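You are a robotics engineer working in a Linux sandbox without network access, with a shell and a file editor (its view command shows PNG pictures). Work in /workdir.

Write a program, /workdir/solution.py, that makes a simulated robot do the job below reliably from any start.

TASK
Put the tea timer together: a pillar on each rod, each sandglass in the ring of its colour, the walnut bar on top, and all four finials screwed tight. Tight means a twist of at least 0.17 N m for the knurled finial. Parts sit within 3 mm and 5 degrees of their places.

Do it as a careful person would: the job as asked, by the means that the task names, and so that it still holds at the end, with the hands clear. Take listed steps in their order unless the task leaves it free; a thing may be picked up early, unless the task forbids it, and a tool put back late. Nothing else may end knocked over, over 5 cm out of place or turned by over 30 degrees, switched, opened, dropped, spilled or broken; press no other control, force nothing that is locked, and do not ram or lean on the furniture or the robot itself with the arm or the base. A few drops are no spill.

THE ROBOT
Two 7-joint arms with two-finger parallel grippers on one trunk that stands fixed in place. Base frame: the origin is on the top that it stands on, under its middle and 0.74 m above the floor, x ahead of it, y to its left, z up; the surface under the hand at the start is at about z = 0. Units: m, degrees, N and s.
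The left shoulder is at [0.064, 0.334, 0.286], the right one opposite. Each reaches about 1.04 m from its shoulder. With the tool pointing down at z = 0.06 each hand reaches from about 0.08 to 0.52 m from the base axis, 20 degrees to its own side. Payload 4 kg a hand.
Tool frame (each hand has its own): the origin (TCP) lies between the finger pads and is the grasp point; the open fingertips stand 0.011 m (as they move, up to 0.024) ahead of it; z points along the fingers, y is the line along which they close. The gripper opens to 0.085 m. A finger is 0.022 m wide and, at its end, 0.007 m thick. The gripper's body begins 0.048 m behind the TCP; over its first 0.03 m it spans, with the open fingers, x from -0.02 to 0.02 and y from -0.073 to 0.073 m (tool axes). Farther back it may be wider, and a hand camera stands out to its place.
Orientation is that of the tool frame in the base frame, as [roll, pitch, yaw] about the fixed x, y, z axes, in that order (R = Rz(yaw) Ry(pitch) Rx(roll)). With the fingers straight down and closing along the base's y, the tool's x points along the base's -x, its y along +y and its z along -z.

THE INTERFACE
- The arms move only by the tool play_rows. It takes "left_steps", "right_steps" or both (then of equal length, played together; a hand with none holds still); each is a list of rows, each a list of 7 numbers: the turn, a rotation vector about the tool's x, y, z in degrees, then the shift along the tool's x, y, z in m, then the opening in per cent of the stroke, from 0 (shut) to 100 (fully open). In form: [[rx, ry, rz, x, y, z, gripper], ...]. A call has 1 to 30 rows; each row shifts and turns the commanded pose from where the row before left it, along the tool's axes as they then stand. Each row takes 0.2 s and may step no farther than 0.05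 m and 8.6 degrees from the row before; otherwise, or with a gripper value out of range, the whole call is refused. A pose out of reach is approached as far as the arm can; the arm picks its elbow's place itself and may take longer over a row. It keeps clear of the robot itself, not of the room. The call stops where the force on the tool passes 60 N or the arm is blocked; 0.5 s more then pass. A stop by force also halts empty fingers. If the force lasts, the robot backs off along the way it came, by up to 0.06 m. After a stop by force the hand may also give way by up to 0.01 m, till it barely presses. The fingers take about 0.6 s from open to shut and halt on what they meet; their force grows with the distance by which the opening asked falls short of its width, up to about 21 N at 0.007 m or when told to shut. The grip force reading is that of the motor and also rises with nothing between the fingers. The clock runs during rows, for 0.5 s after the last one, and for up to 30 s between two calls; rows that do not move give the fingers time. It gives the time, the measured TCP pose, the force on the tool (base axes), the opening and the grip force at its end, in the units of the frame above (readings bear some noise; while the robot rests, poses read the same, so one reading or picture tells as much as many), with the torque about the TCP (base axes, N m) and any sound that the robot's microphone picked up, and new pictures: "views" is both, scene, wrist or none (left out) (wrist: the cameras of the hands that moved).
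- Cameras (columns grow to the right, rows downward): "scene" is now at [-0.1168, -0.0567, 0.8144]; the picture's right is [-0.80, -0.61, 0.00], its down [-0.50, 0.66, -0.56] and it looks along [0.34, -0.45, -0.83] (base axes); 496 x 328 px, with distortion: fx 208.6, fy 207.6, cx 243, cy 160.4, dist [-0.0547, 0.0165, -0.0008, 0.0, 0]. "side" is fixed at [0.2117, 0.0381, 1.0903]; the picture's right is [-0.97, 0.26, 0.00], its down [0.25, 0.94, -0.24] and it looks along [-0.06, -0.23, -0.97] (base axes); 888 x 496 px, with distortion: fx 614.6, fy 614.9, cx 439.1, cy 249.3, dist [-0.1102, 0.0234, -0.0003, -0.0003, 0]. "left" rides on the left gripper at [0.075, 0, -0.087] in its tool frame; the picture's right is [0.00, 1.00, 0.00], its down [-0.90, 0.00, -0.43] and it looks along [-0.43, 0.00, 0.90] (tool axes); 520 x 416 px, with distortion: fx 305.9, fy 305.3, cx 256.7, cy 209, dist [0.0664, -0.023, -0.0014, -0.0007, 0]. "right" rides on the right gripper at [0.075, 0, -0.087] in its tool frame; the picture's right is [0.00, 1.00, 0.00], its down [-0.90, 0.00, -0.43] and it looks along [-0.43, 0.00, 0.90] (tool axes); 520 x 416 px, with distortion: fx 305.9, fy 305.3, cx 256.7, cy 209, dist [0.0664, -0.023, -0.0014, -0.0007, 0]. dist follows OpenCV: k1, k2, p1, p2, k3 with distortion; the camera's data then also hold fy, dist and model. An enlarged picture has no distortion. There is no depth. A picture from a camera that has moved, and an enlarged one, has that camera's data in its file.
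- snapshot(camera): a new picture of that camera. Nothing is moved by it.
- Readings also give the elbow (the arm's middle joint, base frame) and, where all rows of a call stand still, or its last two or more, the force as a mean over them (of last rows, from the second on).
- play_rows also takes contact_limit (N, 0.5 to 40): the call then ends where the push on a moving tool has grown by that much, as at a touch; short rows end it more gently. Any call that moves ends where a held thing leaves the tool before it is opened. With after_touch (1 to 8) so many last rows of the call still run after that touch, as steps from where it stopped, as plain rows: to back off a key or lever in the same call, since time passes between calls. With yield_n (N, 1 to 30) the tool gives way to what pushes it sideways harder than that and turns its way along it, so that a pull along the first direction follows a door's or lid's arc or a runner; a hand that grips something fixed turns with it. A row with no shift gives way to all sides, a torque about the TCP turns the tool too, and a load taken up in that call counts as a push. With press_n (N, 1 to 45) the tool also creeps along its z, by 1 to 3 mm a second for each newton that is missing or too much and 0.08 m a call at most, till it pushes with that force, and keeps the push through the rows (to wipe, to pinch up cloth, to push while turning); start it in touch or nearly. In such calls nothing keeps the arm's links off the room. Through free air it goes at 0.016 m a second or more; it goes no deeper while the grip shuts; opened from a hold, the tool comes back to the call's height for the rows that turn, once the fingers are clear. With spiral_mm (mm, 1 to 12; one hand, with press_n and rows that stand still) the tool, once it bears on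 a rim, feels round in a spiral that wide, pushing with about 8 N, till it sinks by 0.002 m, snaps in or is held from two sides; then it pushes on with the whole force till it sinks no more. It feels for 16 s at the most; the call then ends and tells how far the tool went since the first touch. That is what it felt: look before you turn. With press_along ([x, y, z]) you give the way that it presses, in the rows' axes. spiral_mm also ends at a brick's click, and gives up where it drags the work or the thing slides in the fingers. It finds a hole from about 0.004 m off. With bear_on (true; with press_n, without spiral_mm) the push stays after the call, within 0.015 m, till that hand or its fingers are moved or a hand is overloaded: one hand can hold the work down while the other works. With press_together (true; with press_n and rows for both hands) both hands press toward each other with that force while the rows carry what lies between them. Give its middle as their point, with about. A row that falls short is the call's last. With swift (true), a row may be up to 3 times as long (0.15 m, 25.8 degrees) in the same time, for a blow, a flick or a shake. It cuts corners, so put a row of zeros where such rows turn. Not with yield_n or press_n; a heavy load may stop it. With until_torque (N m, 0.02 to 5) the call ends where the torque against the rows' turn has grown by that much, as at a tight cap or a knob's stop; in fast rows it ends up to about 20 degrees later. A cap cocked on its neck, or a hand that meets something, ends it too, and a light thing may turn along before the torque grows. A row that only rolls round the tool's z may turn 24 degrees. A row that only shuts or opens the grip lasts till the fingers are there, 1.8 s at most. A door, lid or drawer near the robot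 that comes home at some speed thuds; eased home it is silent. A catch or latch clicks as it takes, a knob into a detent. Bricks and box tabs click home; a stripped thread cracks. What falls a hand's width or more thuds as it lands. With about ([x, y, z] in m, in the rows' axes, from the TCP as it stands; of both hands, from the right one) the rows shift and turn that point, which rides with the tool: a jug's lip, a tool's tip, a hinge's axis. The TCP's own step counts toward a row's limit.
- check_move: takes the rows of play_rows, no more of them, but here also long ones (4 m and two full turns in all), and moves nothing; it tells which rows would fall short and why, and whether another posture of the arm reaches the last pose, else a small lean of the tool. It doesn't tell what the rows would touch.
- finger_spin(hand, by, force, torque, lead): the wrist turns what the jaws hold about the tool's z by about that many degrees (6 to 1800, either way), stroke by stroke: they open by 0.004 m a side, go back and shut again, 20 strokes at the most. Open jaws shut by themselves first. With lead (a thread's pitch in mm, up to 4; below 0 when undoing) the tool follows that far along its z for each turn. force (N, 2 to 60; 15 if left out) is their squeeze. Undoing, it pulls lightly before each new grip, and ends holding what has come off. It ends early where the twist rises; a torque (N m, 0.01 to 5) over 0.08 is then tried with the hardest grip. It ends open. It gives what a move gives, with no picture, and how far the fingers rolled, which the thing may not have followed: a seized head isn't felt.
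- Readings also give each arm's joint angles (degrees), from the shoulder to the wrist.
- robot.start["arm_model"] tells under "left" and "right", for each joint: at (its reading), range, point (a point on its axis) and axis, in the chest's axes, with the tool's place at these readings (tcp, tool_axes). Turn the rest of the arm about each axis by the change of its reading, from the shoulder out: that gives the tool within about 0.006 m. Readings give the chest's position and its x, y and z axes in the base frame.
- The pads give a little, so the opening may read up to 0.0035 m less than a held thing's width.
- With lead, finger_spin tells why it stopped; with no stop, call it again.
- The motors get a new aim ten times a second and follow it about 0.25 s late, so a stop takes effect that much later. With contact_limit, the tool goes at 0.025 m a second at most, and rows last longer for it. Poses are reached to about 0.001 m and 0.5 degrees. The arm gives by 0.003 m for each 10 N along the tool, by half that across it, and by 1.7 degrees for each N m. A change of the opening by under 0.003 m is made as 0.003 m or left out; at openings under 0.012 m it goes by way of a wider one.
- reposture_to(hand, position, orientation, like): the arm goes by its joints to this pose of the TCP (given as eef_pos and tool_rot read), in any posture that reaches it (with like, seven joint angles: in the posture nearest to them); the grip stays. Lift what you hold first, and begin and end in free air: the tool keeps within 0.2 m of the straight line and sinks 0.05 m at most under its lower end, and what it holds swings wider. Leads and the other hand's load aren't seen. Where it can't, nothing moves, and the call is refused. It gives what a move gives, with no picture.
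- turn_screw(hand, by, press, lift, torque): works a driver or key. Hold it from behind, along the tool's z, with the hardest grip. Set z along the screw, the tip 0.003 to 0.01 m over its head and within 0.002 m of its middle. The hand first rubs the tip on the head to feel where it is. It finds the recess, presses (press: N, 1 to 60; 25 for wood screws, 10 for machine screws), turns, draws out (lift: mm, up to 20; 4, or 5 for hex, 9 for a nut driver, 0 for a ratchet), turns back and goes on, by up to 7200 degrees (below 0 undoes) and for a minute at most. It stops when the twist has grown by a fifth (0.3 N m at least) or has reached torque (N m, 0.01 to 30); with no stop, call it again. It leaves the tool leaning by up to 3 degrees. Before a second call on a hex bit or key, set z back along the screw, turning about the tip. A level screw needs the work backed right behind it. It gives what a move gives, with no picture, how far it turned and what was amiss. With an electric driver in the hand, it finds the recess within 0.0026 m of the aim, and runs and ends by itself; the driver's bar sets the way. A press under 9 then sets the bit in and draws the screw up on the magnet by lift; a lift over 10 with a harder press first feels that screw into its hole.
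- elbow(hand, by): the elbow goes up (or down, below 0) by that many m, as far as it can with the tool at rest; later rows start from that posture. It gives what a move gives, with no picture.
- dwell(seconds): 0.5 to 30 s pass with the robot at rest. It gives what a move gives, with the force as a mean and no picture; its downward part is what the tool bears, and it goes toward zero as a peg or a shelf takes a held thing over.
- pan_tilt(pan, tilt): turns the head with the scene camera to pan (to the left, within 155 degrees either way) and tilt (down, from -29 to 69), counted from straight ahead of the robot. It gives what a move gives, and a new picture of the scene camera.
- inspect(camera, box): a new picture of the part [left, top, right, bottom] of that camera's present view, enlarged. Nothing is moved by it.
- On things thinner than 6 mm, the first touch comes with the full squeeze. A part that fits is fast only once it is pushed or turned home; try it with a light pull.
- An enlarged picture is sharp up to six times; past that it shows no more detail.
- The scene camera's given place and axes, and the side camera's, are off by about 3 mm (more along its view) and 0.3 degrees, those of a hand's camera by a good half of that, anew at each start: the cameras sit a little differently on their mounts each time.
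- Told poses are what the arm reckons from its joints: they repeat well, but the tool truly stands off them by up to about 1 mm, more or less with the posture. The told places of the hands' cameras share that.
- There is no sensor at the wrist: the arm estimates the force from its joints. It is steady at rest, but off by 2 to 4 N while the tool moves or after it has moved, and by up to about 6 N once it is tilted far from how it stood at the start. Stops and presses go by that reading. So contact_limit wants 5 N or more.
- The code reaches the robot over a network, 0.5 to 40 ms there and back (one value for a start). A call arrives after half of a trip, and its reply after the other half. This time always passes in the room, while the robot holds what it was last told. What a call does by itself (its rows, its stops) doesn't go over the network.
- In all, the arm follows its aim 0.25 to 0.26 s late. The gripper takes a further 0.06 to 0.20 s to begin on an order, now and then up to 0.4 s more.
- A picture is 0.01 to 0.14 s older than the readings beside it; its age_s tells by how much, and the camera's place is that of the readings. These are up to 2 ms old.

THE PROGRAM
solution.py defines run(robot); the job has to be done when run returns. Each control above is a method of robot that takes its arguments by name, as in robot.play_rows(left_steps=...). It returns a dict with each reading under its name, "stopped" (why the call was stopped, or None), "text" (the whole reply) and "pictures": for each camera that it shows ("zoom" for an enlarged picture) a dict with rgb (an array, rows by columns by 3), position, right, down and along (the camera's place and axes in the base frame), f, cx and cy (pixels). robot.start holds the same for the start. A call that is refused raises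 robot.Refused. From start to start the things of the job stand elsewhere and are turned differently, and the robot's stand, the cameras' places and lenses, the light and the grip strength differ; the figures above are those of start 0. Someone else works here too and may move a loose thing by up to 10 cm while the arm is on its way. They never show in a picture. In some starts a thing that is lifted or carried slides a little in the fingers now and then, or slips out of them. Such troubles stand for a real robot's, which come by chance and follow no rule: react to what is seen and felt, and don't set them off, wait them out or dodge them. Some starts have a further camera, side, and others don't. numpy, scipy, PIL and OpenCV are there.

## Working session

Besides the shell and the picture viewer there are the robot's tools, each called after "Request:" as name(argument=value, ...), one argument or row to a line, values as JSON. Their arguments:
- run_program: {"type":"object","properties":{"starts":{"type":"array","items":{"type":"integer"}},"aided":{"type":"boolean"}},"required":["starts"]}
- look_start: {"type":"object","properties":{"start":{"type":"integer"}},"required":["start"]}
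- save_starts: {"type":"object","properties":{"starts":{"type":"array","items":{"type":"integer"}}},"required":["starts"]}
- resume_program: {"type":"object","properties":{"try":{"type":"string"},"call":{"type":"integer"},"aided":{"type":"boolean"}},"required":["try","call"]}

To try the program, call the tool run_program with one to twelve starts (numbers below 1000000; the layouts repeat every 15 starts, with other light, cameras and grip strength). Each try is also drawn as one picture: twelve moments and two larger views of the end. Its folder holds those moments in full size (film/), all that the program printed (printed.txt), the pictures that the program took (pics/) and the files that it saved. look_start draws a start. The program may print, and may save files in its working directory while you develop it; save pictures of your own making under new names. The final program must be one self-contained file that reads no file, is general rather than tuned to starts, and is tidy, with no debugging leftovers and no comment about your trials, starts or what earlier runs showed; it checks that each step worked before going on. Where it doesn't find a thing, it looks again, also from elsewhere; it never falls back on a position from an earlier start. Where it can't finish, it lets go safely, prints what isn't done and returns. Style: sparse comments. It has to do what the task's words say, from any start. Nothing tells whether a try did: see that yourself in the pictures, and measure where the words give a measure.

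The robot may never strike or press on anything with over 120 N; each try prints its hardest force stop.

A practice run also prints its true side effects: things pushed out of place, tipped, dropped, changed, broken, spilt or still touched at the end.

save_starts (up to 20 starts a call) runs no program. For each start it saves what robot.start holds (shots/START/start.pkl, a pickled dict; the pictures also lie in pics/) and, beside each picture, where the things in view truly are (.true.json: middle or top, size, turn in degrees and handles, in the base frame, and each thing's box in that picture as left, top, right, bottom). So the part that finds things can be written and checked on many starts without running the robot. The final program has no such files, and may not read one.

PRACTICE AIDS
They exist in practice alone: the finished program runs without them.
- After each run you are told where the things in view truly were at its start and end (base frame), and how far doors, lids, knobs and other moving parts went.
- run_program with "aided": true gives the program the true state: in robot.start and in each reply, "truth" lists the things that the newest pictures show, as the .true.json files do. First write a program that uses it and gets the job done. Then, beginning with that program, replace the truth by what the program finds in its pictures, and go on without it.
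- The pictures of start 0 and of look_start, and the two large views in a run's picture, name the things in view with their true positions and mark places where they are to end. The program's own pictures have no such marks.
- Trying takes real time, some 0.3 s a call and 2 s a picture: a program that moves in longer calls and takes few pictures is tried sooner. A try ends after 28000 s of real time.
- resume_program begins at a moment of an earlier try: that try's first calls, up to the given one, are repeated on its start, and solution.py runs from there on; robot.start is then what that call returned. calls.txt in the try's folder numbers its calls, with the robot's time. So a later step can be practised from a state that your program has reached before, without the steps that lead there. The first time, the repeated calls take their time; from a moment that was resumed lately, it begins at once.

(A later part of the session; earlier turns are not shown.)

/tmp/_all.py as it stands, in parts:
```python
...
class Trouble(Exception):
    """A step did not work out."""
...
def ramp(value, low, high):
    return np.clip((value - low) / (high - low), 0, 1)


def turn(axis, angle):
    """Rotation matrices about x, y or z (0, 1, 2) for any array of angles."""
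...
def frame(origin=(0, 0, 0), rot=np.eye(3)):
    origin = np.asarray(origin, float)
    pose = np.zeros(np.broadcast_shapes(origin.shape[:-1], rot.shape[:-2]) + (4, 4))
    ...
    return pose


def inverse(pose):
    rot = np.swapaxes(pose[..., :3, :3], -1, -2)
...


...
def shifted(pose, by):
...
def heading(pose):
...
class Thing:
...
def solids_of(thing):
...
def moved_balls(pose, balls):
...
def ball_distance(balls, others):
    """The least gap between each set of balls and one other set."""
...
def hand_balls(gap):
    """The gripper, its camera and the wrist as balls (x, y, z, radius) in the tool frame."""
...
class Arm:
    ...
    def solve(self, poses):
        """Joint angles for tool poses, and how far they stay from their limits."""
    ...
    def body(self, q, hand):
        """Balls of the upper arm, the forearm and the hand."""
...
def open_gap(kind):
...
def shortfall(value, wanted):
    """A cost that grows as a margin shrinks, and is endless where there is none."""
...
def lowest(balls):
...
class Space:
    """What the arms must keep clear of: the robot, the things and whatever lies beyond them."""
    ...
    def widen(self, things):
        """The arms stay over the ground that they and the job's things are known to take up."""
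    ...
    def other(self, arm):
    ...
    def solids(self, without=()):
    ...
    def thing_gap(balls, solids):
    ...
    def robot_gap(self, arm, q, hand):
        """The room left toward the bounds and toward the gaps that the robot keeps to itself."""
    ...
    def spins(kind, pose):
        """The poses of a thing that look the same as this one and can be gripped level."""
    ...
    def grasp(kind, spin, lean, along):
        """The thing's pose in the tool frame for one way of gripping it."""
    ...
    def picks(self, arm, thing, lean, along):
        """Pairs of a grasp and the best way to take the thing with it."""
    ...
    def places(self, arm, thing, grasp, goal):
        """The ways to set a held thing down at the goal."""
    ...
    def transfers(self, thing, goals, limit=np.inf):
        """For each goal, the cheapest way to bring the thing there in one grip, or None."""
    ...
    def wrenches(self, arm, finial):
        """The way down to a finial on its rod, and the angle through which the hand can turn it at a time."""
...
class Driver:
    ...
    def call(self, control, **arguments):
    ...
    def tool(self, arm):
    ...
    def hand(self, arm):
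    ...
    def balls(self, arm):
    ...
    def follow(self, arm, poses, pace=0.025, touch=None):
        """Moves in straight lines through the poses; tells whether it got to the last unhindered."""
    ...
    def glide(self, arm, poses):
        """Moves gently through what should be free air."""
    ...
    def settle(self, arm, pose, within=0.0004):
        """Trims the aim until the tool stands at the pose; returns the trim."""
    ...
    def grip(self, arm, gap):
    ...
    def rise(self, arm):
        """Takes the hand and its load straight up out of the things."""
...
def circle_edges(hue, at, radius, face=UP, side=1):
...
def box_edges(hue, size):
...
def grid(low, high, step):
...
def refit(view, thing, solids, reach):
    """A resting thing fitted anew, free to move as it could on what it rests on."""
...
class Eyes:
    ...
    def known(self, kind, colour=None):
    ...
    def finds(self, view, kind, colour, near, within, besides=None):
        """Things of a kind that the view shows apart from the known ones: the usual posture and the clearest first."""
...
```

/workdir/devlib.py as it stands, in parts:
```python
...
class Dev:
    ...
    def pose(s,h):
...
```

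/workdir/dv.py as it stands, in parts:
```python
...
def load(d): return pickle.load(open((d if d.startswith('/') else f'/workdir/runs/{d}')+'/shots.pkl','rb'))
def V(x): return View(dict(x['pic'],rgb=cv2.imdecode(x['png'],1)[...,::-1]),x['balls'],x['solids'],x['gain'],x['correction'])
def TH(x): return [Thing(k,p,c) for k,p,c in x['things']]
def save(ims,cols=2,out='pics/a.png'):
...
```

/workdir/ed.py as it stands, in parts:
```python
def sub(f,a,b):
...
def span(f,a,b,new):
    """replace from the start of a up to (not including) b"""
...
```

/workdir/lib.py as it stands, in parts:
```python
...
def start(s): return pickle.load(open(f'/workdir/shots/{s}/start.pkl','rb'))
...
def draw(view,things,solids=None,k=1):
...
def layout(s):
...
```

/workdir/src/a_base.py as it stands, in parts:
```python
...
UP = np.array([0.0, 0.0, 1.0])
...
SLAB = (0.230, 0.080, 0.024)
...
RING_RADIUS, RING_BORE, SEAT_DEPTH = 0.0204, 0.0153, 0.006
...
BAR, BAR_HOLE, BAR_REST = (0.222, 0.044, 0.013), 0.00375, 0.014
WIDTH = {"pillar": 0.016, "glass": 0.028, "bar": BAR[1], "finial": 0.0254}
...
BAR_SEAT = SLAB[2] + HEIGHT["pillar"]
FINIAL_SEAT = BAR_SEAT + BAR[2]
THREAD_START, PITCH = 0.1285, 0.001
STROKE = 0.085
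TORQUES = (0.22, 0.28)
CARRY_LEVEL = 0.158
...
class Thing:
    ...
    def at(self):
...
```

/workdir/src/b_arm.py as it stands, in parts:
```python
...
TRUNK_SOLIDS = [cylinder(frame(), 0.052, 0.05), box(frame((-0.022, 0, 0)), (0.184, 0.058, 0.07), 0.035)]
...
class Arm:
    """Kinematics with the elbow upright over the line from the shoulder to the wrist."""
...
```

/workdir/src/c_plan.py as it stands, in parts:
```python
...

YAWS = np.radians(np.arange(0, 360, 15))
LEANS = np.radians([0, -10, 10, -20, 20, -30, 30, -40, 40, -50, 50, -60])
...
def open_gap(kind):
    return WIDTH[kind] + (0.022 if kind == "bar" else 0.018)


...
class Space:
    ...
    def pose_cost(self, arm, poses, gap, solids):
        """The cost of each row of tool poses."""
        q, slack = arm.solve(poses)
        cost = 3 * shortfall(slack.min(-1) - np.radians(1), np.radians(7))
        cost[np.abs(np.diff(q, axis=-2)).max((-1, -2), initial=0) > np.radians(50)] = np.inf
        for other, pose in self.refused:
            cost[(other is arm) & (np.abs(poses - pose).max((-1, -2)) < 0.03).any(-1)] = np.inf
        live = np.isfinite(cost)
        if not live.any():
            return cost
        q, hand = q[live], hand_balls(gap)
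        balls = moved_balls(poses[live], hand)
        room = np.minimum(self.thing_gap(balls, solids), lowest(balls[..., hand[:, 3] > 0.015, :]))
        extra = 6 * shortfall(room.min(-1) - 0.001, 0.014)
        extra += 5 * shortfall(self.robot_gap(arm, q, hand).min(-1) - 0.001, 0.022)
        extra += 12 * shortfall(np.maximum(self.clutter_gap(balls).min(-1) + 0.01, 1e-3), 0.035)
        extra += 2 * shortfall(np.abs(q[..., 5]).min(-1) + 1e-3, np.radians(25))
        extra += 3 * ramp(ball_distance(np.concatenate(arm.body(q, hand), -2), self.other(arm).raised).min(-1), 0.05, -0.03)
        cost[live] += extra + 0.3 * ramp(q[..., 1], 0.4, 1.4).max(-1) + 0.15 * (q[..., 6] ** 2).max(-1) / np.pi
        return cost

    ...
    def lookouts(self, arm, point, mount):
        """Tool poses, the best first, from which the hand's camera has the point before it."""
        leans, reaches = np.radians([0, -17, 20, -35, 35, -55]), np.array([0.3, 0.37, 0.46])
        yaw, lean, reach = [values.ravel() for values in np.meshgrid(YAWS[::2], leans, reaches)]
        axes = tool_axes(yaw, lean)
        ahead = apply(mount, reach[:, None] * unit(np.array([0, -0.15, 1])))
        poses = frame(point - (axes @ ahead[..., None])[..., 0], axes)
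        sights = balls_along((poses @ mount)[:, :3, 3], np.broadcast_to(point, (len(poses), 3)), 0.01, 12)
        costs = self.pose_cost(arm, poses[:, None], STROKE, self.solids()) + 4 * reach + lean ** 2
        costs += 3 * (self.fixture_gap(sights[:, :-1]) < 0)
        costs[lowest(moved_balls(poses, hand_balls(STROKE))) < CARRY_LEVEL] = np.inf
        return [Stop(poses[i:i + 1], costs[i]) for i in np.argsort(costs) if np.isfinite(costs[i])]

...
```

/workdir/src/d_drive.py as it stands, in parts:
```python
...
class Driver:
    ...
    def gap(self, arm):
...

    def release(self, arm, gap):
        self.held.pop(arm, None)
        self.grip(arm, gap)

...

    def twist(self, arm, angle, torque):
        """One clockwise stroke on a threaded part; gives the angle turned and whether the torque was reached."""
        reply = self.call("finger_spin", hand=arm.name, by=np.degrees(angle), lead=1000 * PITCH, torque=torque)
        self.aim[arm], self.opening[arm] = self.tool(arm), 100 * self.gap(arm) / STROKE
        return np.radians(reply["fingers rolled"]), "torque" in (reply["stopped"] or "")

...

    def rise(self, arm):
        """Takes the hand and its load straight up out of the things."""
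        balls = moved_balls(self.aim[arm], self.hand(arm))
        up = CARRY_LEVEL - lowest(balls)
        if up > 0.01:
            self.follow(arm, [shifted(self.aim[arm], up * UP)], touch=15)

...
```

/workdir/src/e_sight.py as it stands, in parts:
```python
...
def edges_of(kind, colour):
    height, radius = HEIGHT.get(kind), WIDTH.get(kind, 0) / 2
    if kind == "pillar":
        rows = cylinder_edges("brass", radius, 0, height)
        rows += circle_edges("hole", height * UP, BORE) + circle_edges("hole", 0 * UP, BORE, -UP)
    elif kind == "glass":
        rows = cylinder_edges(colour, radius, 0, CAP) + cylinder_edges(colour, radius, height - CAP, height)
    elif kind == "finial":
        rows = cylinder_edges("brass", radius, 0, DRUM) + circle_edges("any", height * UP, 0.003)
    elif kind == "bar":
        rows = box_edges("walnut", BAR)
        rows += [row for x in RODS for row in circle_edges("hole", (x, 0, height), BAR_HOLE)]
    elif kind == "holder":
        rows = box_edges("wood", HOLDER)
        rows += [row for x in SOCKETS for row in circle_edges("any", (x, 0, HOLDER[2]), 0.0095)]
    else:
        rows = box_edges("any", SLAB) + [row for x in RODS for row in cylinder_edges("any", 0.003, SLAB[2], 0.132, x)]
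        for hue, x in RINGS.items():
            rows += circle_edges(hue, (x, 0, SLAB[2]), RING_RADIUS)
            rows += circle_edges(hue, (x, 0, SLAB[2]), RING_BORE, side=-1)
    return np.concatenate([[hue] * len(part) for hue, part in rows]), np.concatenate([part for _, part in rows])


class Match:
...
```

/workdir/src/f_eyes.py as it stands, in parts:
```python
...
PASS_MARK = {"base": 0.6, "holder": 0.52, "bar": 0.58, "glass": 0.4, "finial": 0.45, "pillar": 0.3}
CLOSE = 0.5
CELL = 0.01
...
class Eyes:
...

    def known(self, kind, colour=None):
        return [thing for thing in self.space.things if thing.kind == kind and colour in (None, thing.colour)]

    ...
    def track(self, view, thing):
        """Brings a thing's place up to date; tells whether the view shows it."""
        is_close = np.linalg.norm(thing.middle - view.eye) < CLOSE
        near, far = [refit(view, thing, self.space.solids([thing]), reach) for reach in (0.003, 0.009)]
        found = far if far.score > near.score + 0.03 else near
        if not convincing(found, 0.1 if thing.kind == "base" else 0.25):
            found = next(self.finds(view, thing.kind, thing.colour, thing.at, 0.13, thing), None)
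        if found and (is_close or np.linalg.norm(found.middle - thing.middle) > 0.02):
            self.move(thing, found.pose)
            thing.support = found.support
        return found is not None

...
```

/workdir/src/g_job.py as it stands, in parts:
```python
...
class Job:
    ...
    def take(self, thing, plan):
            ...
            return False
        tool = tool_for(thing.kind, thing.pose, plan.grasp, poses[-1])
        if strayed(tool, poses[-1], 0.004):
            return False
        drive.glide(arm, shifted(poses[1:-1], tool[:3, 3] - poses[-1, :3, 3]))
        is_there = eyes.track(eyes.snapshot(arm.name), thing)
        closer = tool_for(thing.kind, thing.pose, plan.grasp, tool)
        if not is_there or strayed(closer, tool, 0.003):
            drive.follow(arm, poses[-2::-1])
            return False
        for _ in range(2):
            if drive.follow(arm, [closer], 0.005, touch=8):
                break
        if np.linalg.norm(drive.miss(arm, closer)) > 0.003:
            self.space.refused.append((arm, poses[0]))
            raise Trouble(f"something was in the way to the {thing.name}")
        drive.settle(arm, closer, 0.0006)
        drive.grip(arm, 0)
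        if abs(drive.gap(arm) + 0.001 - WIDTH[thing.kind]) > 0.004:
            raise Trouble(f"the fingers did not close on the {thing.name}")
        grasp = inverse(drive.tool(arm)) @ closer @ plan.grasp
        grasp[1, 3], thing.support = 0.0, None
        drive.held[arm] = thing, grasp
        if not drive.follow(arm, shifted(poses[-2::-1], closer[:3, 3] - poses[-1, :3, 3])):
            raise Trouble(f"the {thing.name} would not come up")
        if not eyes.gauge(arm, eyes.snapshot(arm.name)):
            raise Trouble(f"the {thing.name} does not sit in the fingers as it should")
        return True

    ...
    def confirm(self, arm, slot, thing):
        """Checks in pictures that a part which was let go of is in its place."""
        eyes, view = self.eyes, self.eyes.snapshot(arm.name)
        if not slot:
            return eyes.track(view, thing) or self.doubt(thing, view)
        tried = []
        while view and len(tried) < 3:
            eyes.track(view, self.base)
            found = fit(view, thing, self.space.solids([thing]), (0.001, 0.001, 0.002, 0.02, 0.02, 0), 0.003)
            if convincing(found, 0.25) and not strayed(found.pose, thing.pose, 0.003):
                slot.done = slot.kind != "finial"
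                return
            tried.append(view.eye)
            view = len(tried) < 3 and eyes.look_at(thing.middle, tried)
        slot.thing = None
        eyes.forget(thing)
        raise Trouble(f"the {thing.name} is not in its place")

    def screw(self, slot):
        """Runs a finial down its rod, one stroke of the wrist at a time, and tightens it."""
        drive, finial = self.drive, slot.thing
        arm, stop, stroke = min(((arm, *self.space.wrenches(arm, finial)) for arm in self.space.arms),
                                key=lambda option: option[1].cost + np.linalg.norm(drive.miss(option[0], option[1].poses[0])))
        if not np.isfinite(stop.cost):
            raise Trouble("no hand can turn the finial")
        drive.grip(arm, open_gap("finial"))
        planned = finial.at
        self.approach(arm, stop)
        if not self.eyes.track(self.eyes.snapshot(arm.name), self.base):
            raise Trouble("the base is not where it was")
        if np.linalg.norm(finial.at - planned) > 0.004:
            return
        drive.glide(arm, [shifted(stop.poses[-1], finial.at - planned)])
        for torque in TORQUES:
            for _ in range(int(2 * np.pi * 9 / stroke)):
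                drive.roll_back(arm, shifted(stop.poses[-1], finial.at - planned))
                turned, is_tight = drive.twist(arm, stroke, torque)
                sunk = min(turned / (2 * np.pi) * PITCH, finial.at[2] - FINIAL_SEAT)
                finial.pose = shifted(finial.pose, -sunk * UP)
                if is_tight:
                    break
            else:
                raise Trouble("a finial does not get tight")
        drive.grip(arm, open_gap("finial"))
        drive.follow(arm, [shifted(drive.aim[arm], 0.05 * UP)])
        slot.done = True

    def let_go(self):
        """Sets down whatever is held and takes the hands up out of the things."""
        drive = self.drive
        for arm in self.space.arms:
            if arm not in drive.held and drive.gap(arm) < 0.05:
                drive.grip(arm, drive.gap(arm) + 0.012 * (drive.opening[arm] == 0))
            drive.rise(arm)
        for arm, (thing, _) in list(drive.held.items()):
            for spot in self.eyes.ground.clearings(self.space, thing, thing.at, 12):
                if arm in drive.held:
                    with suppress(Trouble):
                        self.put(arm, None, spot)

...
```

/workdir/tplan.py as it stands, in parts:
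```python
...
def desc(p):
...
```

```bash
cd /workdir && python3 tplan.py 2>&1 | cut -c1-330; cat > t6.py <<'E'
from dv import *
from tplan import desc
S=load('013_start9'); x=S[-1]
st=start(9); arms=[Arm(h,st) for h in('left','right')]
sp=Space(arms,st); sp.things=TH(x); sp.widen(sp.things)
base=[t for t in sp.things if t.kind=='base'][0]
for t in sp.things: print(t.name,t.at)
f=[t for t in sp.things if t.kind=='finial' and t.at[2]<.01][0]
goal=base.pose@frame((0.09,0,THREAD_START))
print(desc(sp.transfers(f,[goal])[0]))
for arm in arms:
    for lean in LEANS:
        P=list(sp.picks(arm,f,lean,0)); g=sp.grasp('finial',sp.spins('finial',f.pose)[0],lean,0)
        pl=sp.places(arm,f,g,goal)
        print(arm.name,round(np.degrees(lean)),[round(p[1].cost,1) for p in P],[round(p.cost,1) for p in pl[:1]])
    print(arm.name,'wrench',sp.wrenches(arm,Thing('finial',goal))[0].cost)
E
python3 t6.py
```

```text
0 P relay r30:2.2|relay l-0:0.4|relay l-0:0.2|relay r-0:0.0 G relay r-0:0.0|relay l-10:0.8|relay l-0:0.2 B relay r10:0.7 F relay r-0:0.6|relay r-0:0.5|relay r10:0.6|relay r-0:0.5 t 1.8
1 P relay r-0:0.7|relay r-0:0.2|relay r-0:0.2|relay r-0:0.2 G relay l40:3.6|relay r-0:0.8|relay r-10:0.7 B relay l-0:0.3 F relay l10:0.7|relay r40:3.7|relay l-0:0.2|relay l-0:0.2 t 2.0
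2 P relay l-0:0.9|relay l-0:0.2|relay l-0:0.2|relay r-0:0.0 G relay r-0:0.0|relay r40:6.4|relay l-0:0.2 B relay r10:0.7 F relay r10:0.6|relay r-0:0.5|relay r-0:0.6|relay r10:0.6 t 1.9
3 P relay l10:1.1|relay l-0:0.3|relay l-0:0.2|relay r-0:0.0 G relay r-0:0.0|relay l-0:0.2|relay l-0:0.2 B relay r10:0.8 F relay r10:0.6|relay r-0:0.5|relay r10:0.6|relay r-0:0.5 t 1.6
4 P relay l-0:0.3|relay l-0:0.2|relay r-0:0.0|relay r-0:0.0 G relay r-0:0.6|relay l-0:0.4|relay r30:2.1 B relay r10:0.7 F relay r10:0.6|relay r-0:0.5|relay r10:0.6|relay r-0:0.6 t 1.9
5 P relay l-0:0.3|relay l-0:0.2|relay r-0:0.0|relay r-0:0.0 G relay l-0:0.2|relay l20:1.6|relay r-0:0.0 B relay r10:0.8 F relay r-0:0.6|relay r-0:0.5|relay r10:0.6|relay r-0:0.5 t 1.9
6 P relay l-0:0.9|relay l-0:0.2|relay l-0:0.2|relay r-0:0.0 G relay r-0:0.1|relay r10:0.5|relay l-0:0.2 B relay r10:0.7 F relay r10:0.6|relay r10:0.6|relay r10:0.6|relay r-0:0.5 t 1.7
7 P relay l-0:0.6|relay l-0:0.2|relay r-0:0.0|relay r-0:0.0 G relay r-0:2.9|relay l-0:0.8|relay l-0:0.2 B relay r10:0.7 F relay r20:1.1|relay r-0:0.5|relay r10:0.6|relay r10:0.6 t 1.7
8 P relay r10:0.9|relay r-0:0.3|relay r-0:0.2|relay r-0:0.2 G relay l-0:0.0|relay l30:8.2|relay l30:1.9 B relay l-0:0.3 F relay l10:0.7|relay l-0:0.8|relay l-0:0.3|relay l10:0.9 t 2.1
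9 P relay r-0:0.1|relay r-0:0.1|relay r-0:0.1|relay r-0:0.1 G relay l-0:0.1|relay l30:6.4|relay r-0:0.5 B relay l-0:0.4 F relay l10:1.0|relay r40:8.4|relay -|relay r40:13.3 t 2.0
10 P relay l-0:0.5|relay l-0:0.2|relay r-0:0.0|relay r-0:0.0 G relay r-0:0.1|relay l-10:0.8|relay r-0:0.1 B relay r10:0.7 F relay r10:0.6|relay r10:0.6|relay r-0:0.5|relay r10:0.6 t 1.9
11 P relay r10:0.8|relay r-0:0.3|relay r-0:0.2|relay r-0:0.2 G relay l-0:0.0|relay r10:1.1|relay r-0:0.2 B relay l-0:0.3 F relay l-0:0.2|relay l-0:0.9|relay l-0:0.2|relay l10:1.3 t 1.7
12 P relay l-0:0.9|relay l-0:0.2|relay r-0:0.2|relay r-0:0.0 G relay r-0:0.0|relay l-0:0.5|relay l-0:0.2 B relay r10:0.7 F relay r10:0.6|relay r-0:0.5|relay r10:0.6|relay r10:0.6 t 1.9
13 P relay r-0:0.6|relay r-0:0.3|relay r-0:0.2|relay r-0:0.2 G relay r-0:0.2|relay r10:1.1|relay r-10:1.3 B relay l-0:1.6 F relay l-0:0.2|relay r40:4.8|relay l10:0.7|relay r40:5.0 t 1.9
14 P relay l-0:0.4|relay l-0:0.2|relay r-0:0.0|relay r-0:0.0 G relay r-0:0.3|relay l10:1.0|relay r-0:0.0 B relay r10:0.7 F relay r10:0.6|relay r-0:0.5|relay r10:0.6|relay r-0:0.5 t 2.0
base [ 0.1603 -0.0953  0.    ]
holder [ 0.1461  0.1536 -0.    ]
walnut bar [ 0.1603 -0.0953  0.11  ]
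rest [ 0.2936 -0.3008  0.    ]
green sandglass [ 0.1604 -0.0353  0.018 ]
yellow sandglass [ 0.1603 -0.0953  0.018 ]
red sandglass [ 0.1603 -0.1553  0.018 ]
pillar [ 0.1603 -0.1853  0.024 ]
pillar [ 0.1603 -0.1253  0.024 ]
pillar [ 0.1604 -0.0053  0.024 ]
pillar [ 0.1604 -0.0653  0.024 ]
finial [ 0.1603 -0.1253  0.123 ]
finial [ 0.1604 -0.0653  0.123 ]
finial [ 0.1256 -0.266   0.    ]
finial [ 0.1604 -0.0053  0.123 ]
-
left 0 [] [np.float64(1.2)]
left -10 [] [np.float64(0.8)]
left 10 [] [np.float64(1.1)]
left -20 [] [np.float64(0.7)]
left 20 [] [np.float64(1.0)]
left -30 [] [np.float64(0.8)]
left 30 [] [np.float64(0.9)]
left -40 [] [np.float64(1.0)]
left 40 [] [np.float64(0.9)]
left -50 [] [np.float64(0.7)]
left 50 [] [np.float64(0.9)]
left -60 [] [np.float64(1.0)]
left wrench 3.039647295454891
right 0 [] []
right -10 [] [np.float64(1.4)]
right 10 [] [np.float64(0.8)]
right -20 [] [np.float64(1.1)]
right 20 [] [np.float64(0.7)]
right -30 [] [np.float64(1.5)]
right 30 [] [np.float64(0.6)]
right -40 [] []
right 40 [] [np.float64(0.8)]
right -50 [] []
right 50 [] [np.float64(0.9)]
right -60 [] []
right wrench inf
```

View /workdir/shots/9/pics/000_side.png

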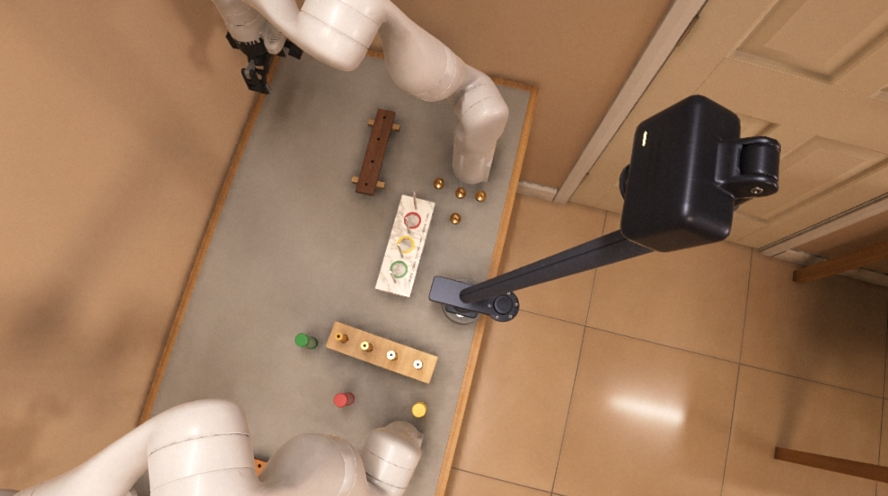

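```bash
cd /workdir && cat > t6.py <<'E'
from dv import *
from tplan import desc
st=start(9); arms=[Arm(h,st) for h in('left','right')]
sp=Space(arms,st); sp.things=layout(9); sp.widen(sp.things)
F=[t for t in sp.things if t.kind=='finial']
for f in F: print(f.at)
f=[t for t in F if abs(t.at[0]-.125)<.01][0]
def table(f):
  for arm in arms:
    for lean in LEANS:
        spins=sp.spins('finial',f.pose); g=sp.grasp('finial',spins[0],lean,0); tools=spins@inverse(g)
        q,slack=arm.solve(tools); hand=hand_balls(open_gap('finial')); balls=moved_balls(tools,hand)
        tg=sp.thing_gap(balls,sp.solids([f])); upper,fore,h=arm.body(q,hand); whole=np.concatenate([upper[...,2:,:],fore,h],-2)
        own=np.linalg.norm(h[..., :, None, :3] - upper[..., None, 1:7, :3], axis=-1)
        M=np.stack([slack*.1,tg,ball_distance(whole,MAST)-.008,ball_distance(whole,sp.other(arm).column)-.021,ball_distance(h,arm.column)-.013,sp.thing_gap(h,TRUNK_SOLIDS),(own-h[...,3:]-upper[...,None,1:7,3]).min((-1,-2))-.005,(sp.bounds-whole[...,:2]@sp.normals-whole[...,3:]).min((-1,-2))],1)
        k=M.min(1).argmax(); print(arm.name,round(np.degrees(lean)),'yaw',round(np.degrees(YAWS[k])),(M[k]*1e3).round(0),[round(p[1].cost,1) for p in sp.picks(arm,f,lean,0)])
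print('slack things mast othercol owncol trunk own bounds'); table(f)
S=load('013_start9'); sp.things=TH(S[-1]); f=[t for t in sp.things if t.kind=='finial' and t.at[2]<.01][0]; print('built'); table(f)
E
python3 t6.py
```

```text
[ 0.065 -0.189  0.   ]
[ 0.02  -0.259  0.   ]
[ 0.124 -0.265  0.   ]
[ 0.068 -0.254  0.   ]
slack things mast othercol owncol trunk own bounds
left 0 yaw 60 [  28.  -17.   97.  -24.  446. 1000.  299.  110.] []
left -10 yaw 285 [  61.   12.  102.  -26.  446. 1000.  282.   88.] []
left 10 yaw 45 [  56.    4.  123.    4.  450. 1000.  288.  109.] [np.float64(9.2)]
left -20 yaw 165 [  36.   16.  128.  -19.  480. 1000.  312.   97.] []
left 20 yaw 45 [ 62.   2. 145.  10. 435. 164. 278. 109.] [np.float64(8.0)]
left -30 yaw 165 [ 28.  16. 138. -13. 486. 205. 309.  96.] []
left 30 yaw 15 [ 50.   2. 160.  -3. 461. 176. 295. 117.] []
left -40 yaw 195 [ 48.  -3. 173.  -2. 460. 178. 295. 120.] []
left 40 yaw 15 [ 48.  -3. 173.  -2. 460. 178. 295. 120.] []
left -50 yaw 195 [ 45.  -3. 182.  -1. 459. 181. 297. 123.] []
left 50 yaw 345 [ -1. -13. 144. -10. 496. 212. 300.  74.] []
left -60 yaw 195 [ 38.   2. 189.   1. 459. 183. 301. 110.] [np.float64(10.3)]
right 0 yaw 0 [ -61.   12.  197.  387.  -23. 1000.  -56.  102.] []
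right -10 yaw 270 [ -34.    9.  190.  411.  -26. 1000.    7.   84.] []
right 10 yaw 45 [ -30.    4.  190.  442.   12. 1000.   16.   81.] []
right -20 yaw 180 [ -18.   10.  212.  462.  -20. 1000.   45.   66.] []
right 20 yaw 45 [-13.   2. 186. 415.  18. 164.  58.  82.] []
right -30 yaw 300 [-12.   2.  67. 324. -11. 130.  52.  96.] []
right 30 yaw 15 [  0.   2. 204. 453.   5. 176.  90.  73.] []
right -40 yaw 315 [-10.  10. -18. 316. -17. 116.  61.  96.] []
right 40 yaw 0 [ 12.   1. 227. 466.   0. 195. 115.  65.] []
right -50 yaw 150 [-27.  25. 248. 497.  -6. 215.  93.  -5.] []
right 50 yaw 330 [ 16.   2. 248. 497.  -6. 215. 122.  -5.] []
right -60 yaw 330 [-20.   1.  22. 347. -22.  83.  94.  32.] []
built
left 0 yaw 30 [  48.   -4.   97.  -24.  471. 1000.  299.  110.] []
left -10 yaw 165 [  43.    3.  115.  -25.  476. 1000.  306.   97.] []
left 10 yaw 15 [  50.   -7.  122.   -7.  465. 1000.  297.  109.] []
left -20 yaw 165 [  36.    8.  129.  -19.  481. 1000.  313.   96.] []
left 20 yaw 0 [ 43.  -3. 137.  -7. 471. 185. 304. 104.] []
left -30 yaw 165 [ 27.  13. 138. -13. 487. 206. 309.  95.] []
left 30 yaw 0 [ 39.  -3. 151.  -7. 473. 191. 308. 107.] []
left -40 yaw 180 [ 33.   2. 161.  -7. 476. 196. 312. 109.] []
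left 40 yaw 0 [ 33.   2. 161.  -7. 476. 196. 313. 109.] []
left -50 yaw 180 [ 27.  11. 167.  -6. 478. 202. 306. 111.] []
left 50 yaw 0 [ 27.  -1. 167.  -6. 478. 202. 318. 111.] []
left -60 yaw 195 [ 39.  -1. 189.   2. 460. 185. 302. 109.] []
right 0 yaw 0 [ -61.   -0.  198.  394.  -23. 1000.  -56.  101.] []
right -10 yaw 180 [ -34.   -2.  206.  461.  -26. 1000.    7.   72.] []
right 10 yaw 45 [ -30.  -16.  192.  443.   12. 1000.   16.   81.] []
right -20 yaw 270 [ -18.  -18.  151.  367.  -20. 1000.   45.   91.] []
right 20 yaw 15 [-15. -13. 202. 456.   6. 176.  53.  71.] []
right -30 yaw 150 [-12.  23. 228. 493. -10. 212.  53.  44.] []
right 30 yaw 0 [ -2.  -3. 221. 465.   1. 191.  83.  64.] []
right -40 yaw 315 [ -9.  10. -17. 316. -18. 117.  61.  96.] []
right 40 yaw 0 [ 12.   2. 229. 468.   1. 196. 115.  65.] []
right -50 yaw 300 [-27.  -4. -24. 248.  -6.  61.  93. 106.] []
right 50 yaw 0 [ 27.  -1. 237. 470.   2. 202. 145.  66.] []
right -60 yaw 330 [-19.   2.  21. 347. -22.  84.  93.  33.] []
```

```bash
cd /workdir
python3 - <<'E'
from ed import *
sub('c','np.arange(0, 360, 15)','np.arange(0, 360, 7.5)')
sub('c','(0.022 if kind == "bar" else 0.018)','(0.018 if kind == "bar" else 0.012)')
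sub('c','YAWS[::2]','YAWS[::4]')
E
python3 t6.py | tail -26
```

```text
right -60 yaw 330 [-20.   4.  22. 347. -20.  83.  94.  32.] []
built
left 0 yaw 22 [  48.    6.   97.  -24.  470. 1000.  299.  107.] []
left -10 yaw 165 [  43.    3.  115.  -25.  476. 1000.  306.   98.] []
left 10 yaw 15 [  50.   -7.  122.   -7.  466. 1000.  297.  110.] []
left -20 yaw 165 [  36.    8.  129.  -19.  482. 1000.  313.   97.] []
left 20 yaw 0 [ 43.  -3. 137.  -5. 472. 186. 304. 105.] []
left -30 yaw 158 [ 21.  19. 130. -12. 495. 214. 304.  75.] []
left 30 yaw 0 [ 39.  -3. 151.  -6. 474. 192. 308. 107.] []
left -40 yaw 180 [ 33.   2. 161.  -6. 476. 197. 312. 110.] []
left 40 yaw 0 [ 33.   2. 161.  -6. 476. 197. 313. 110.] []
left -50 yaw 188 [ 36.   5. 176.  -2. 470. 193. 308. 121.] []
left 50 yaw 0 [ 27.  -1. 167.  -4. 479. 203. 318. 112.] []
left -60 yaw 188 [ 30.  10. 181.  -0. 471. 197. 302. 101.] []
right 0 yaw 0 [ -61.   -0.  199.  394.  -23. 1000.  -56.  102.] []
right -10 yaw 262 [ -33.    6.  196.  417.  -32. 1000.   10.   82.] []
right 10 yaw 45 [ -30.  -16.  193.  443.   12. 1000.   16.   81.] []
right -20 yaw 172 [ -19.    2.  220.  468.  -16. 1000.   42.   62.] []
right 20 yaw 15 [-15. -13. 202. 456.   7. 176.  53.  71.] []
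right -30 yaw 150 [-12.  25. 228. 493.  -8. 212.  53.  44.] []
right 30 yaw 0 [ -2.  -3. 222. 466.   2. 192.  83.  64.] []
right -40 yaw 308 [-16.   1.   8. 299. -10. 106.  65.  99.] []
right 40 yaw 0 [ 12.   2. 230. 468.   2. 197. 115.  65.] []
right -50 yaw 300 [-27.  -3. -24. 248.  -4.  61.  93. 106.] []
right 50 yaw 352 [ 24.   1. 244. 480.   2. 211. 141.  59.] []
right -60 yaw 330 [-19.   4.  21. 347. -21.  84.  93.  33.] []
```

```bash
cd /workdir && python3 - <<'E'
from ed import *
sub('c','''        room = np.minimum(self.thing_gap(balls, solids), lowest(balls[..., hand[:, 3] > 0.015, :]))
''','''        room = np.minimum(self.thing_gap(balls, solids + TRUNK_SOLIDS), lowest(balls[..., hand[:, 3] > 0.015, :]))
''')
sub('c','''        extra += 5 * shortfall(self.robot_gap(arm, q, hand).min(-1) - 0.001, 0.022)
''','''        room = self.robot_gap(arm, q, hand).min(-1)
        extra += 8 * shortfall(room + 0.008, 0.034) + 15 * ramp(room, 0.002, -0.008)
''')
E
cat > t6.py <<'E'
from dv import *
from tplan import desc
S=load('013_start9'); x=S[-1]
st=start(9); arms=[Arm(h,st) for h in('left','right')]
sp=Space(arms,st); sp.things=TH(x); sp.widen(sp.things)
base=[t for t in sp.things if t.kind=='base'][0]
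f=[t for t in sp.things if t.kind=='finial' and t.at[2]<.01][0]
goal=base.pose@frame((0.09,0,THREAD_START))
for p in ([.1256,-.266,0],[.124,-.265,0],[.122,-.264,0]):
  f.pose=frame(p); t0=time.time(); print(desc(sp.transfers(f,[goal])[0]),time.time()-t0)
  for arm in arms: print(arm.name,[(round(np.degrees(lean)),round(float(p[1].cost),1)) for lean in LEANS for p in sp.picks(arm,f,lean,0)])
sp.things=layout(9); f=[t for t in sp.things if t.kind=='finial' and abs(t.at[0]-.125)<.01][0]
for arm in arms: print('unbuilt',arm.name,[(round(np.degrees(lean)),round(float(p[1].cost),1)) for lean in LEANS for p in sp.picks(arm,f,lean,0)])
E
python3 t6.py
```

```text
r40:13.7 0.5040459632873535
left [(-50, 23.9)]
right [(40, 9.8), (50, 12.5)]
r40:15.2 0.5051028728485107
left [(-50, 26.2), (50, 26.8)]
right [(40, 11.4), (50, 11.4)]
r40:17.4 0.514279842376709
left [(-50, 29.3), (50, 28.6), (-60, 25.2)]
right [(40, 13.6), (50, 13.2)]
unbuilt left [(10, 5.9), (20, 8.2), (30, 18.6), (-40, 20.5), (40, 22.3), (-50, 15.8), (-60, 9.9)]
unbuilt right [(40, 9.5), (50, 23.3)]
```

```bash
cd /workdir && python3 - <<'E'
from ed import *
sub('a','TORQUES = (0.22, 0.28)','TORQUES = (0.22, 0.18, 0.12)')
span('d','    def twist(self','    def rise(self','''    def roll(self, arm, angle):
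        """Rolls the hand about its own axis."""
        count = int(abs(angle) / 0.4) + 1
        row = [0, 0, np.degrees(angle) / count, 0, 0, 0, self.opening[arm]]
        if self.call("play_rows", **{arm.name + "_steps": [row] * count})["stopped"]:
            self.aim[arm] = self.tool(arm)
            raise Trouble(f"the {arm.name} hand could not turn")
        self.aim[arm] = self.aim[arm] @ frame(rot=turn(2, angle))

    def roll_back(self, arm, pose):
        """Rolls the open, upright hand anticlockwise to the pose."""
        self.roll(arm, 0.5 - (heading(pose) - heading(self.aim[arm]) + 0.5) % (2 * np.pi))
        self.follow(arm, [pose])

    def wind(self, arm, pose, angle, dip=0.0):
        """One quick clockwise stroke on a finial, with the fingers lower than the pose by dip."""
        self.roll_back(arm, pose)
        if dip:
            self.follow(arm, [shifted(pose, -dip * UP)])
        self.grip(arm, 0)
        self.check_width(arm, "finial")
        self.roll(arm, angle)
        self.grip(arm, open_gap("finial"))
        if dip:
            self.follow(arm, [shifted(self.aim[arm], dip * UP)])

    def twist(self, arm, pose, angle, torque):
        """One clockwise stroke that feels the twist; tells whether it rose to the torque."""
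        self.roll_back(arm, pose)
        reply = self.call("finger_spin", hand=arm.name, by=np.degrees(angle), torque=torque)
        self.aim[arm], self.opening[arm] = self.tool(arm), 100 * self.gap(arm) / STROKE
        return "torque" in (reply["stopped"] or "")

''')
sub('d','''    def release(self''','''    def check_width(self, arm, kind):
        if abs(self.gap(arm) + 0.001 - WIDTH[kind]) > 0.004:
            raise Trouble(f"the fingers did not close on the {kind}")

    def release(self''')
sub('g','''        if abs(drive.gap(arm) + 0.001 - WIDTH[thing.kind]) > 0.004:
            raise Trouble(f"the fingers did not close on the {thing.name}")
''','''        drive.check_width(arm, thing.kind)
''')
span('g','        drive.glide(arm, [shifted(stop.poses[-1], finial.at - planned)])','    def let_go','''        pose = shifted(stop.poses[-1], finial.at - planned)
        drive.glide(arm, [pose])
        drive.settle(arm, pose)
        pose, thread = drive.aim[arm], finial.at[2] - FINIAL_SEAT
        for sunk in np.arange(0, thread, PITCH * stroke / (2 * np.pi)):
            drive.wind(arm, shifted(pose, -sunk * UP), stroke)
        finial.pose = shifted(finial.pose, -thread * UP)
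        self.tighten(arm, shifted(pose, -thread * UP), stroke)
        drive.grip(arm, open_gap("finial"))
        drive.follow(arm, [shifted(drive.aim[arm], 0.05 * UP)])
        slot.done = True

    def tighten(self, arm, pose, stroke):
        """Twists until the torque is felt. Pads that slip sooner get more bite with their tips on the bar."""
        for torque in TORQUES:
            if any(self.drive.twist(arm, pose, stroke, torque) for _ in range(int(7 / stroke) + 1)):
                return
            for _ in range(2):
                self.drive.wind(arm, pose, stroke, 0.0035)
        raise Trouble("a finial does not get tight")

''')
# base with the bar on
sub('e','''            rows += circle_edges(hue, (x, 0, SLAB[2]), RING_BORE, side=-1)
''','''            rows += circle_edges(hue, (x, 0, SLAB[2]), RING_BORE, side=-1)
        if colour == "walnut":
            rows += [(hue, part + np.outer([1, 0, 0, 0, 0], BAR_SEAT * UP)) for hue, part in box_edges(colour, BAR)]
''')
sub('f','''    def known(self, kind, colour=None):
        return [thing for thing in self.space.things if thing.kind == kind and colour in (None, thing.colour)]''','''    def known(self, kind, colour=""):
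        return [thing for thing in self.space.things if thing.kind == kind and colour in ("", thing.colour)]''')
sub('g','''                slot.done = slot.kind != "finial"
''','''                slot.done = slot.kind != "finial"
                if slot.kind == "bar":
                    self.base.colour = "walnut"
''')
sub('f','''            found = next(self.finds(view, thing.kind, thing.colour, thing.at, 0.13, thing), None)
''','''            is_faint = near.seen > 0.25 and near.score > KEEP_MARK.get(thing.kind, 1)
            found = next(self.finds(view, thing.kind, thing.colour, thing.at, 0.13, thing), near if is_faint else None)
''')
sub('f','''CLOSE = 0.5''','''KEEP_MARK = {"bar": 0.35, "glass": 0.24, "finial": 0.28}
CLOSE = 0.5''')
sub('g','''            drive.follow(arm, poses[-2::-1])
            return False''','''            if not is_there:
                self.space.refused.append((arm, poses[0]))
            drive.follow(arm, poses[-2::-1])
            return False''')
E
cat > t7.py <<'E'
from dv import *
for run in ('013_start9','013_start0','013_start2'):
    S=load(run); out=[]
    for i,x in enumerate(S):
        T=TH(x); b=[t for t in T if t.kind=='base']; bar=[t for t in T if t.kind=='bar' and t.at[2]>.1 and not x['held'] or t.kind=='bar' and abs(t.at[2]-.11)<1e-3]
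        if not bar or x['camera'] not in('left','right'): continue
        b=b[0]; v=V(x); sol=[s for t in T if t is not b for s in solids_of(t)]
        if np.linalg.norm(v.eye-b.at)>.45: continue
        r=[]
        for c in ('','walnut'):
            b.colour=c; f=refit(v,b,sol,0.003); r.append(f"{f.score:.2f}/{f.seen:.2f} {((f.at-b.at)[:2]*1e3).round(1)} {np.degrees(heading(f.pose)-heading(b.pose)):.2f}")
        print(run[-1],i,x['tag'][:7],' | '.join(r))
E
python3 t7.py | head -70
```

```text
9 68 confirm 0.85/0.25 [-0.4  0.3] 0.10 | 0.87/0.35 [-0.3  0.3] 0.04
9 69 take 0.62/0.34 [ 0.4 -0.8] -0.06 | 0.66/0.33 [ 0.5 -0.8] -0.01
9 70 take 0.65/0.12 [ 0.6 -0.7] 0.18 | 0.65/0.10 [ 0.6 -0.7] 0.18
9 71 take 0.62/0.35 [ 0.3 -0.5] -0.07 | 0.65/0.34 [ 0.4 -0.5] -0.07
9 72 sight_b 0.77/0.08 [ 0.5 -0.5] 0.14 | 0.79/0.13 [ 0.5 -0.5] -0.11
9 73 sight_b 0.61/0.19 [ 0.1 -0.7] 0.17 | 0.63/0.23 [ 0.1 -0.6] -0.17
9 74 put 0.78/0.08 [ 0.3 -0.3] -0.04 | 0.78/0.13 [ 0.3 -0.2] -0.20
9 75 insert 0.57/0.02 [-0.1  0.2] 0.02 | 0.76/0.07 [ 0.  -0.2] -0.36
9 76 confirm 0.80/0.06 [ 0.4 -0.4] -0.18 | 0.80/0.11 [ 0.4 -0.3] -0.33
9 77 screw 0.65/0.34 [-0.  -0.3] -0.17 | 0.68/0.36 [ 0.1 -0. ] -0.26
9 78 take 0.77/0.10 [ 0.9 -0.3] 0.05 | 0.71/0.10 [ 0.9 -0.2] 0.07
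9 79 take 0.83/0.05 [ 2.4 -0.5] -0.05 | 0.83/0.04 [ 2.4 -0.5] -0.05
9 80 take 0.78/0.10 [ 1.  -0.1] 0.02 | 0.71/0.10 [ 1.  -0.1] 0.09
9 81 sight_b 0.65/0.05 [-0.3 -1.1] 0.21 | 0.77/0.11 [-0.1 -0.9] -0.05
9 82 sight_b 0.71/0.05 [-0.4 -0.6] 0.28 | 0.79/0.09 [ 0.1 -0.6] 0.02
9 83 sight_b 0.73/0.05 [-0.5 -0.7] -0.26 | 0.73/0.06 [-0.5 -0.6] -0.24
9 84 put 0.69/0.38 [-1.   0.2] -0.00 | 0.69/0.38 [-1.   0.2] -0.04
9 85 insert 0.35/0.13 [-2.   0.9] -0.44 | 0.35/0.11 [-2.   0.9] -0.44
9 86 confirm 0.69/0.40 [-0.4  0.4] -0.03 | 0.69/0.42 [-0.4  0.4] -0.07
9 90 search 0.69/0.40 [-0.4  0.4] -0.01 | 0.69/0.42 [-0.4  0.4] -0.07
9 91 take 0.62/0.32 [0.1 0.5] -0.04 | 0.65/0.34 [-0.   0.7] -0.14
9 92 take 0.67/0.11 [0.1 0.6] -0.15 | 0.67/0.09 [0.1 0.6] -0.15
9 93 take 0.66/0.25 [0.1 0.3] 0.04 | 0.67/0.27 [0.2 0.6] -0.10
9 94 sight_b 0.87/0.17 [0.5 0.2] -0.06 | 0.84/0.22 [0.5 0.2] -0.15
9 95 put 0.88/0.17 [-0.1  0.1] 0.03 | 0.84/0.23 [-0.   0.1] -0.08
9 96 insert 0.79/0.10 [-0.2 -0. ] 0.03 | 0.77/0.14 [-0.1  0.8] -0.09
9 97 confirm 0.89/0.22 [-0.4 -0.4] 0.03 | 0.87/0.32 [-0.3 -0.1] -0.07
9 98 screw 0.74/0.34 [-0.1  0.4] 0.04 | 0.73/0.35 [-0.1  0.5] -0.09
9 99 take 0.00/0.00 [0. 0.] 0.00 | 0.44/0.01 [0.  0.2] -0.01
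9 100 look_at 0.74/0.05 [-0.5 -0.4] -0.17 | 0.69/0.08 [-0.  -0.3] -0.40
9 101 take 0.00/0.00 [0. 0.] 0.00 | 0.57/0.01 [-0.   0.3] -0.04
9 102 take 0.55/0.02 [-0.4 -0.5] 0.19 | 0.55/0.02 [-0.4 -0.5] 0.19
9 103 take 0.00/0.00 [0. 0.] 0.00 | 0.53/0.01 [0.  0.1] 0.06
9 104 sight_b 0.59/0.02 [-0.2 -1.2] -0.08 | 0.77/0.09 [-0.1 -0.7] -0.20
9 105 sight_b 0.74/0.04 [ 0.2 -0.9] -0.08 | 0.79/0.08 [ 0.2 -0.6] -0.09
9 106 sight_b 0.75/0.04 [-0.5 -1. ] -0.12 | 0.75/0.06 [-0.3 -0.8] -0.18
9 107 put 0.75/0.35 [ 0.9 -0.5] 0.01 | 0.77/0.35 [ 0.9 -0.5] 0.02
9 108 insert 0.70/0.09 [ 3.8 -1.6] 0.22 | 0.70/0.08 [ 3.8 -1.6] 0.22
9 109 confirm 0.74/0.37 [ 1.2 -0.3] 0.04 | 0.75/0.37 [ 1.3 -0.2] 0.06
9 113 search 0.72/0.37 [ 1.2 -0.3] 0.03 | 0.73/0.37 [ 1.2 -0.2] 0.05
9 114 take 0.60/0.32 [ 0.7 -0.1] -0.05 | 0.63/0.30 [ 0.7 -0.1] -0.07
9 115 take 0.67/0.10 [ 0.7 -0.1] 0.15 | 0.67/0.09 [ 0.7 -0.1] 0.15
9 116 take 0.62/0.33 [0.7 0.1] -0.01 | 0.65/0.32 [0.7 0.1] -0.03
9 117 sight_b 0.86/0.07 [0.4 0.3] -0.06 | 0.85/0.13 [0.4 0.6] -0.17
9 118 sight_b 0.71/0.30 [0.5 0.2] -0.04 | 0.74/0.29 [0.5 0.2] -0.12
9 119 put 0.89/0.13 [-0.2 -0.7] -0.00 | 0.87/0.18 [-0.2 -0.6] -0.05
9 120 insert 0.87/0.06 [ 0.1 -0. ] -0.01 | 0.86/0.11 [0.  0.3] -0.11
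9 121 confirm 0.93/0.14 [-0.  0.] 0.03 | 0.86/0.23 [0.1 0.7] -0.09
9 122 screw 0.70/0.30 [-0.4 -0.3] -0.03 | 0.71/0.32 [-0.3 -0.1] -0.10
9 125 search 0.67/0.32 [0.  0.3] -0.06 | 0.72/0.33 [0.1 0.4] -0.11
0 68 confirm 0.79/0.15 [-0.4 -0.4] -0.16 | 0.79/0.26 [-0.1 -0.2] -0.07
0 70 take 0.00/0.00 [0. 0.] 0.00 | 0.00/0.00 [0. 0.] 0.00
0 71 take 0.58/0.07 [ 0.5 -1.5] 0.26 | 0.58/0.07 [ 0.5 -0.8] 0.08
0 72 sight_b 0.83/0.16 [ 0.6 -0.5] 0.14 | 0.81/0.20 [ 0.7 -0.2] 0.17
0 73 put 0.84/0.16 [-0.   0.1] 0.02 | 0.82/0.17 [0.1 0.3] -0.01
0 74 insert 0.76/0.11 [-0.1  0.4] 0.05 | 0.74/0.10 [-0.2  0.4] 0.23
0 75 confirm 0.91/0.27 [-0.  -0.1] -0.08 | 0.85/0.32 [0.1 0.1] 0.04
0 76 screw 0.73/0.31 [0.2 0.2] 0.05 | 0.71/0.36 [0.5 0.4] 0.11
0 80 search 0.75/0.26 [ 0.  -0.9] 0.18 | 0.79/0.25 [ 0.1 -0.7] 0.33
0 81 screw 0.76/0.27 [-0.6 -1.1] 0.20 | 0.70/0.30 [-0.4 -0.9] 0.28
0 85 search 0.72/0.27 [ 0.1 -0.3] -0.06 | 0.75/0.24 [ 0.2 -0.2] 0.05
0 86 screw 0.75/0.30 [-0.4 -0.3] -0.06 | 0.69/0.31 [-0.2 -0.1] 0.03
0 90 search 0.73/0.28 [-0.2 -0.9] -0.12 | 0.78/0.30 [-0.1 -0.8] 0.02
0 91 screw 0.78/0.27 [-0.5 -0.8] -0.13 | 0.70/0.30 [-0.2 -0.6] -0.06
2 66 confirm 0.73/0.08 [ 0.2 -0.2] -0.26 | 0.76/0.21 [ 0.4 -0.4] -0.09
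2 68 take 0.00/0.00 [0. 0.] 0.00 | 0.00/0.00 [0. 0.] 0.00
2 70 sight_b 0.84/0.16 [-0.1 -0.3] -0.10 | 0.86/0.18 [-0.2 -0.5] -0.08
2 71 put 0.85/0.16 [-0.1  0.2] -0.05 | 0.86/0.16 [-0.2  0. ] 0.03
2 72 insert 0.80/0.11 [-0.1  0.2] 0.03 | 0.79/0.10 [-0.   0.2] -0.04
2 73 insert 0.79/0.11 [ 0.  -0.1] 0.03 | 0.78/0.13 [ 0.2 -0.1] -0.06
```

```bash
cd /workdir && cat > t8.py <<'E'
from dv import *
S=load(sys.argv[1]); ims=[]
for i in sys.argv[2:]:
    x=S[int(i)]; T=TH(x)
    for t in T:
        if t.kind=='base': t.colour='walnut'; b=t
    ims.append(draw(V(x),[b],T))
save(ims,3)
E
python3 t8.py 013_start9 81 82 83 104 72 75
```

```text
(no output)
```

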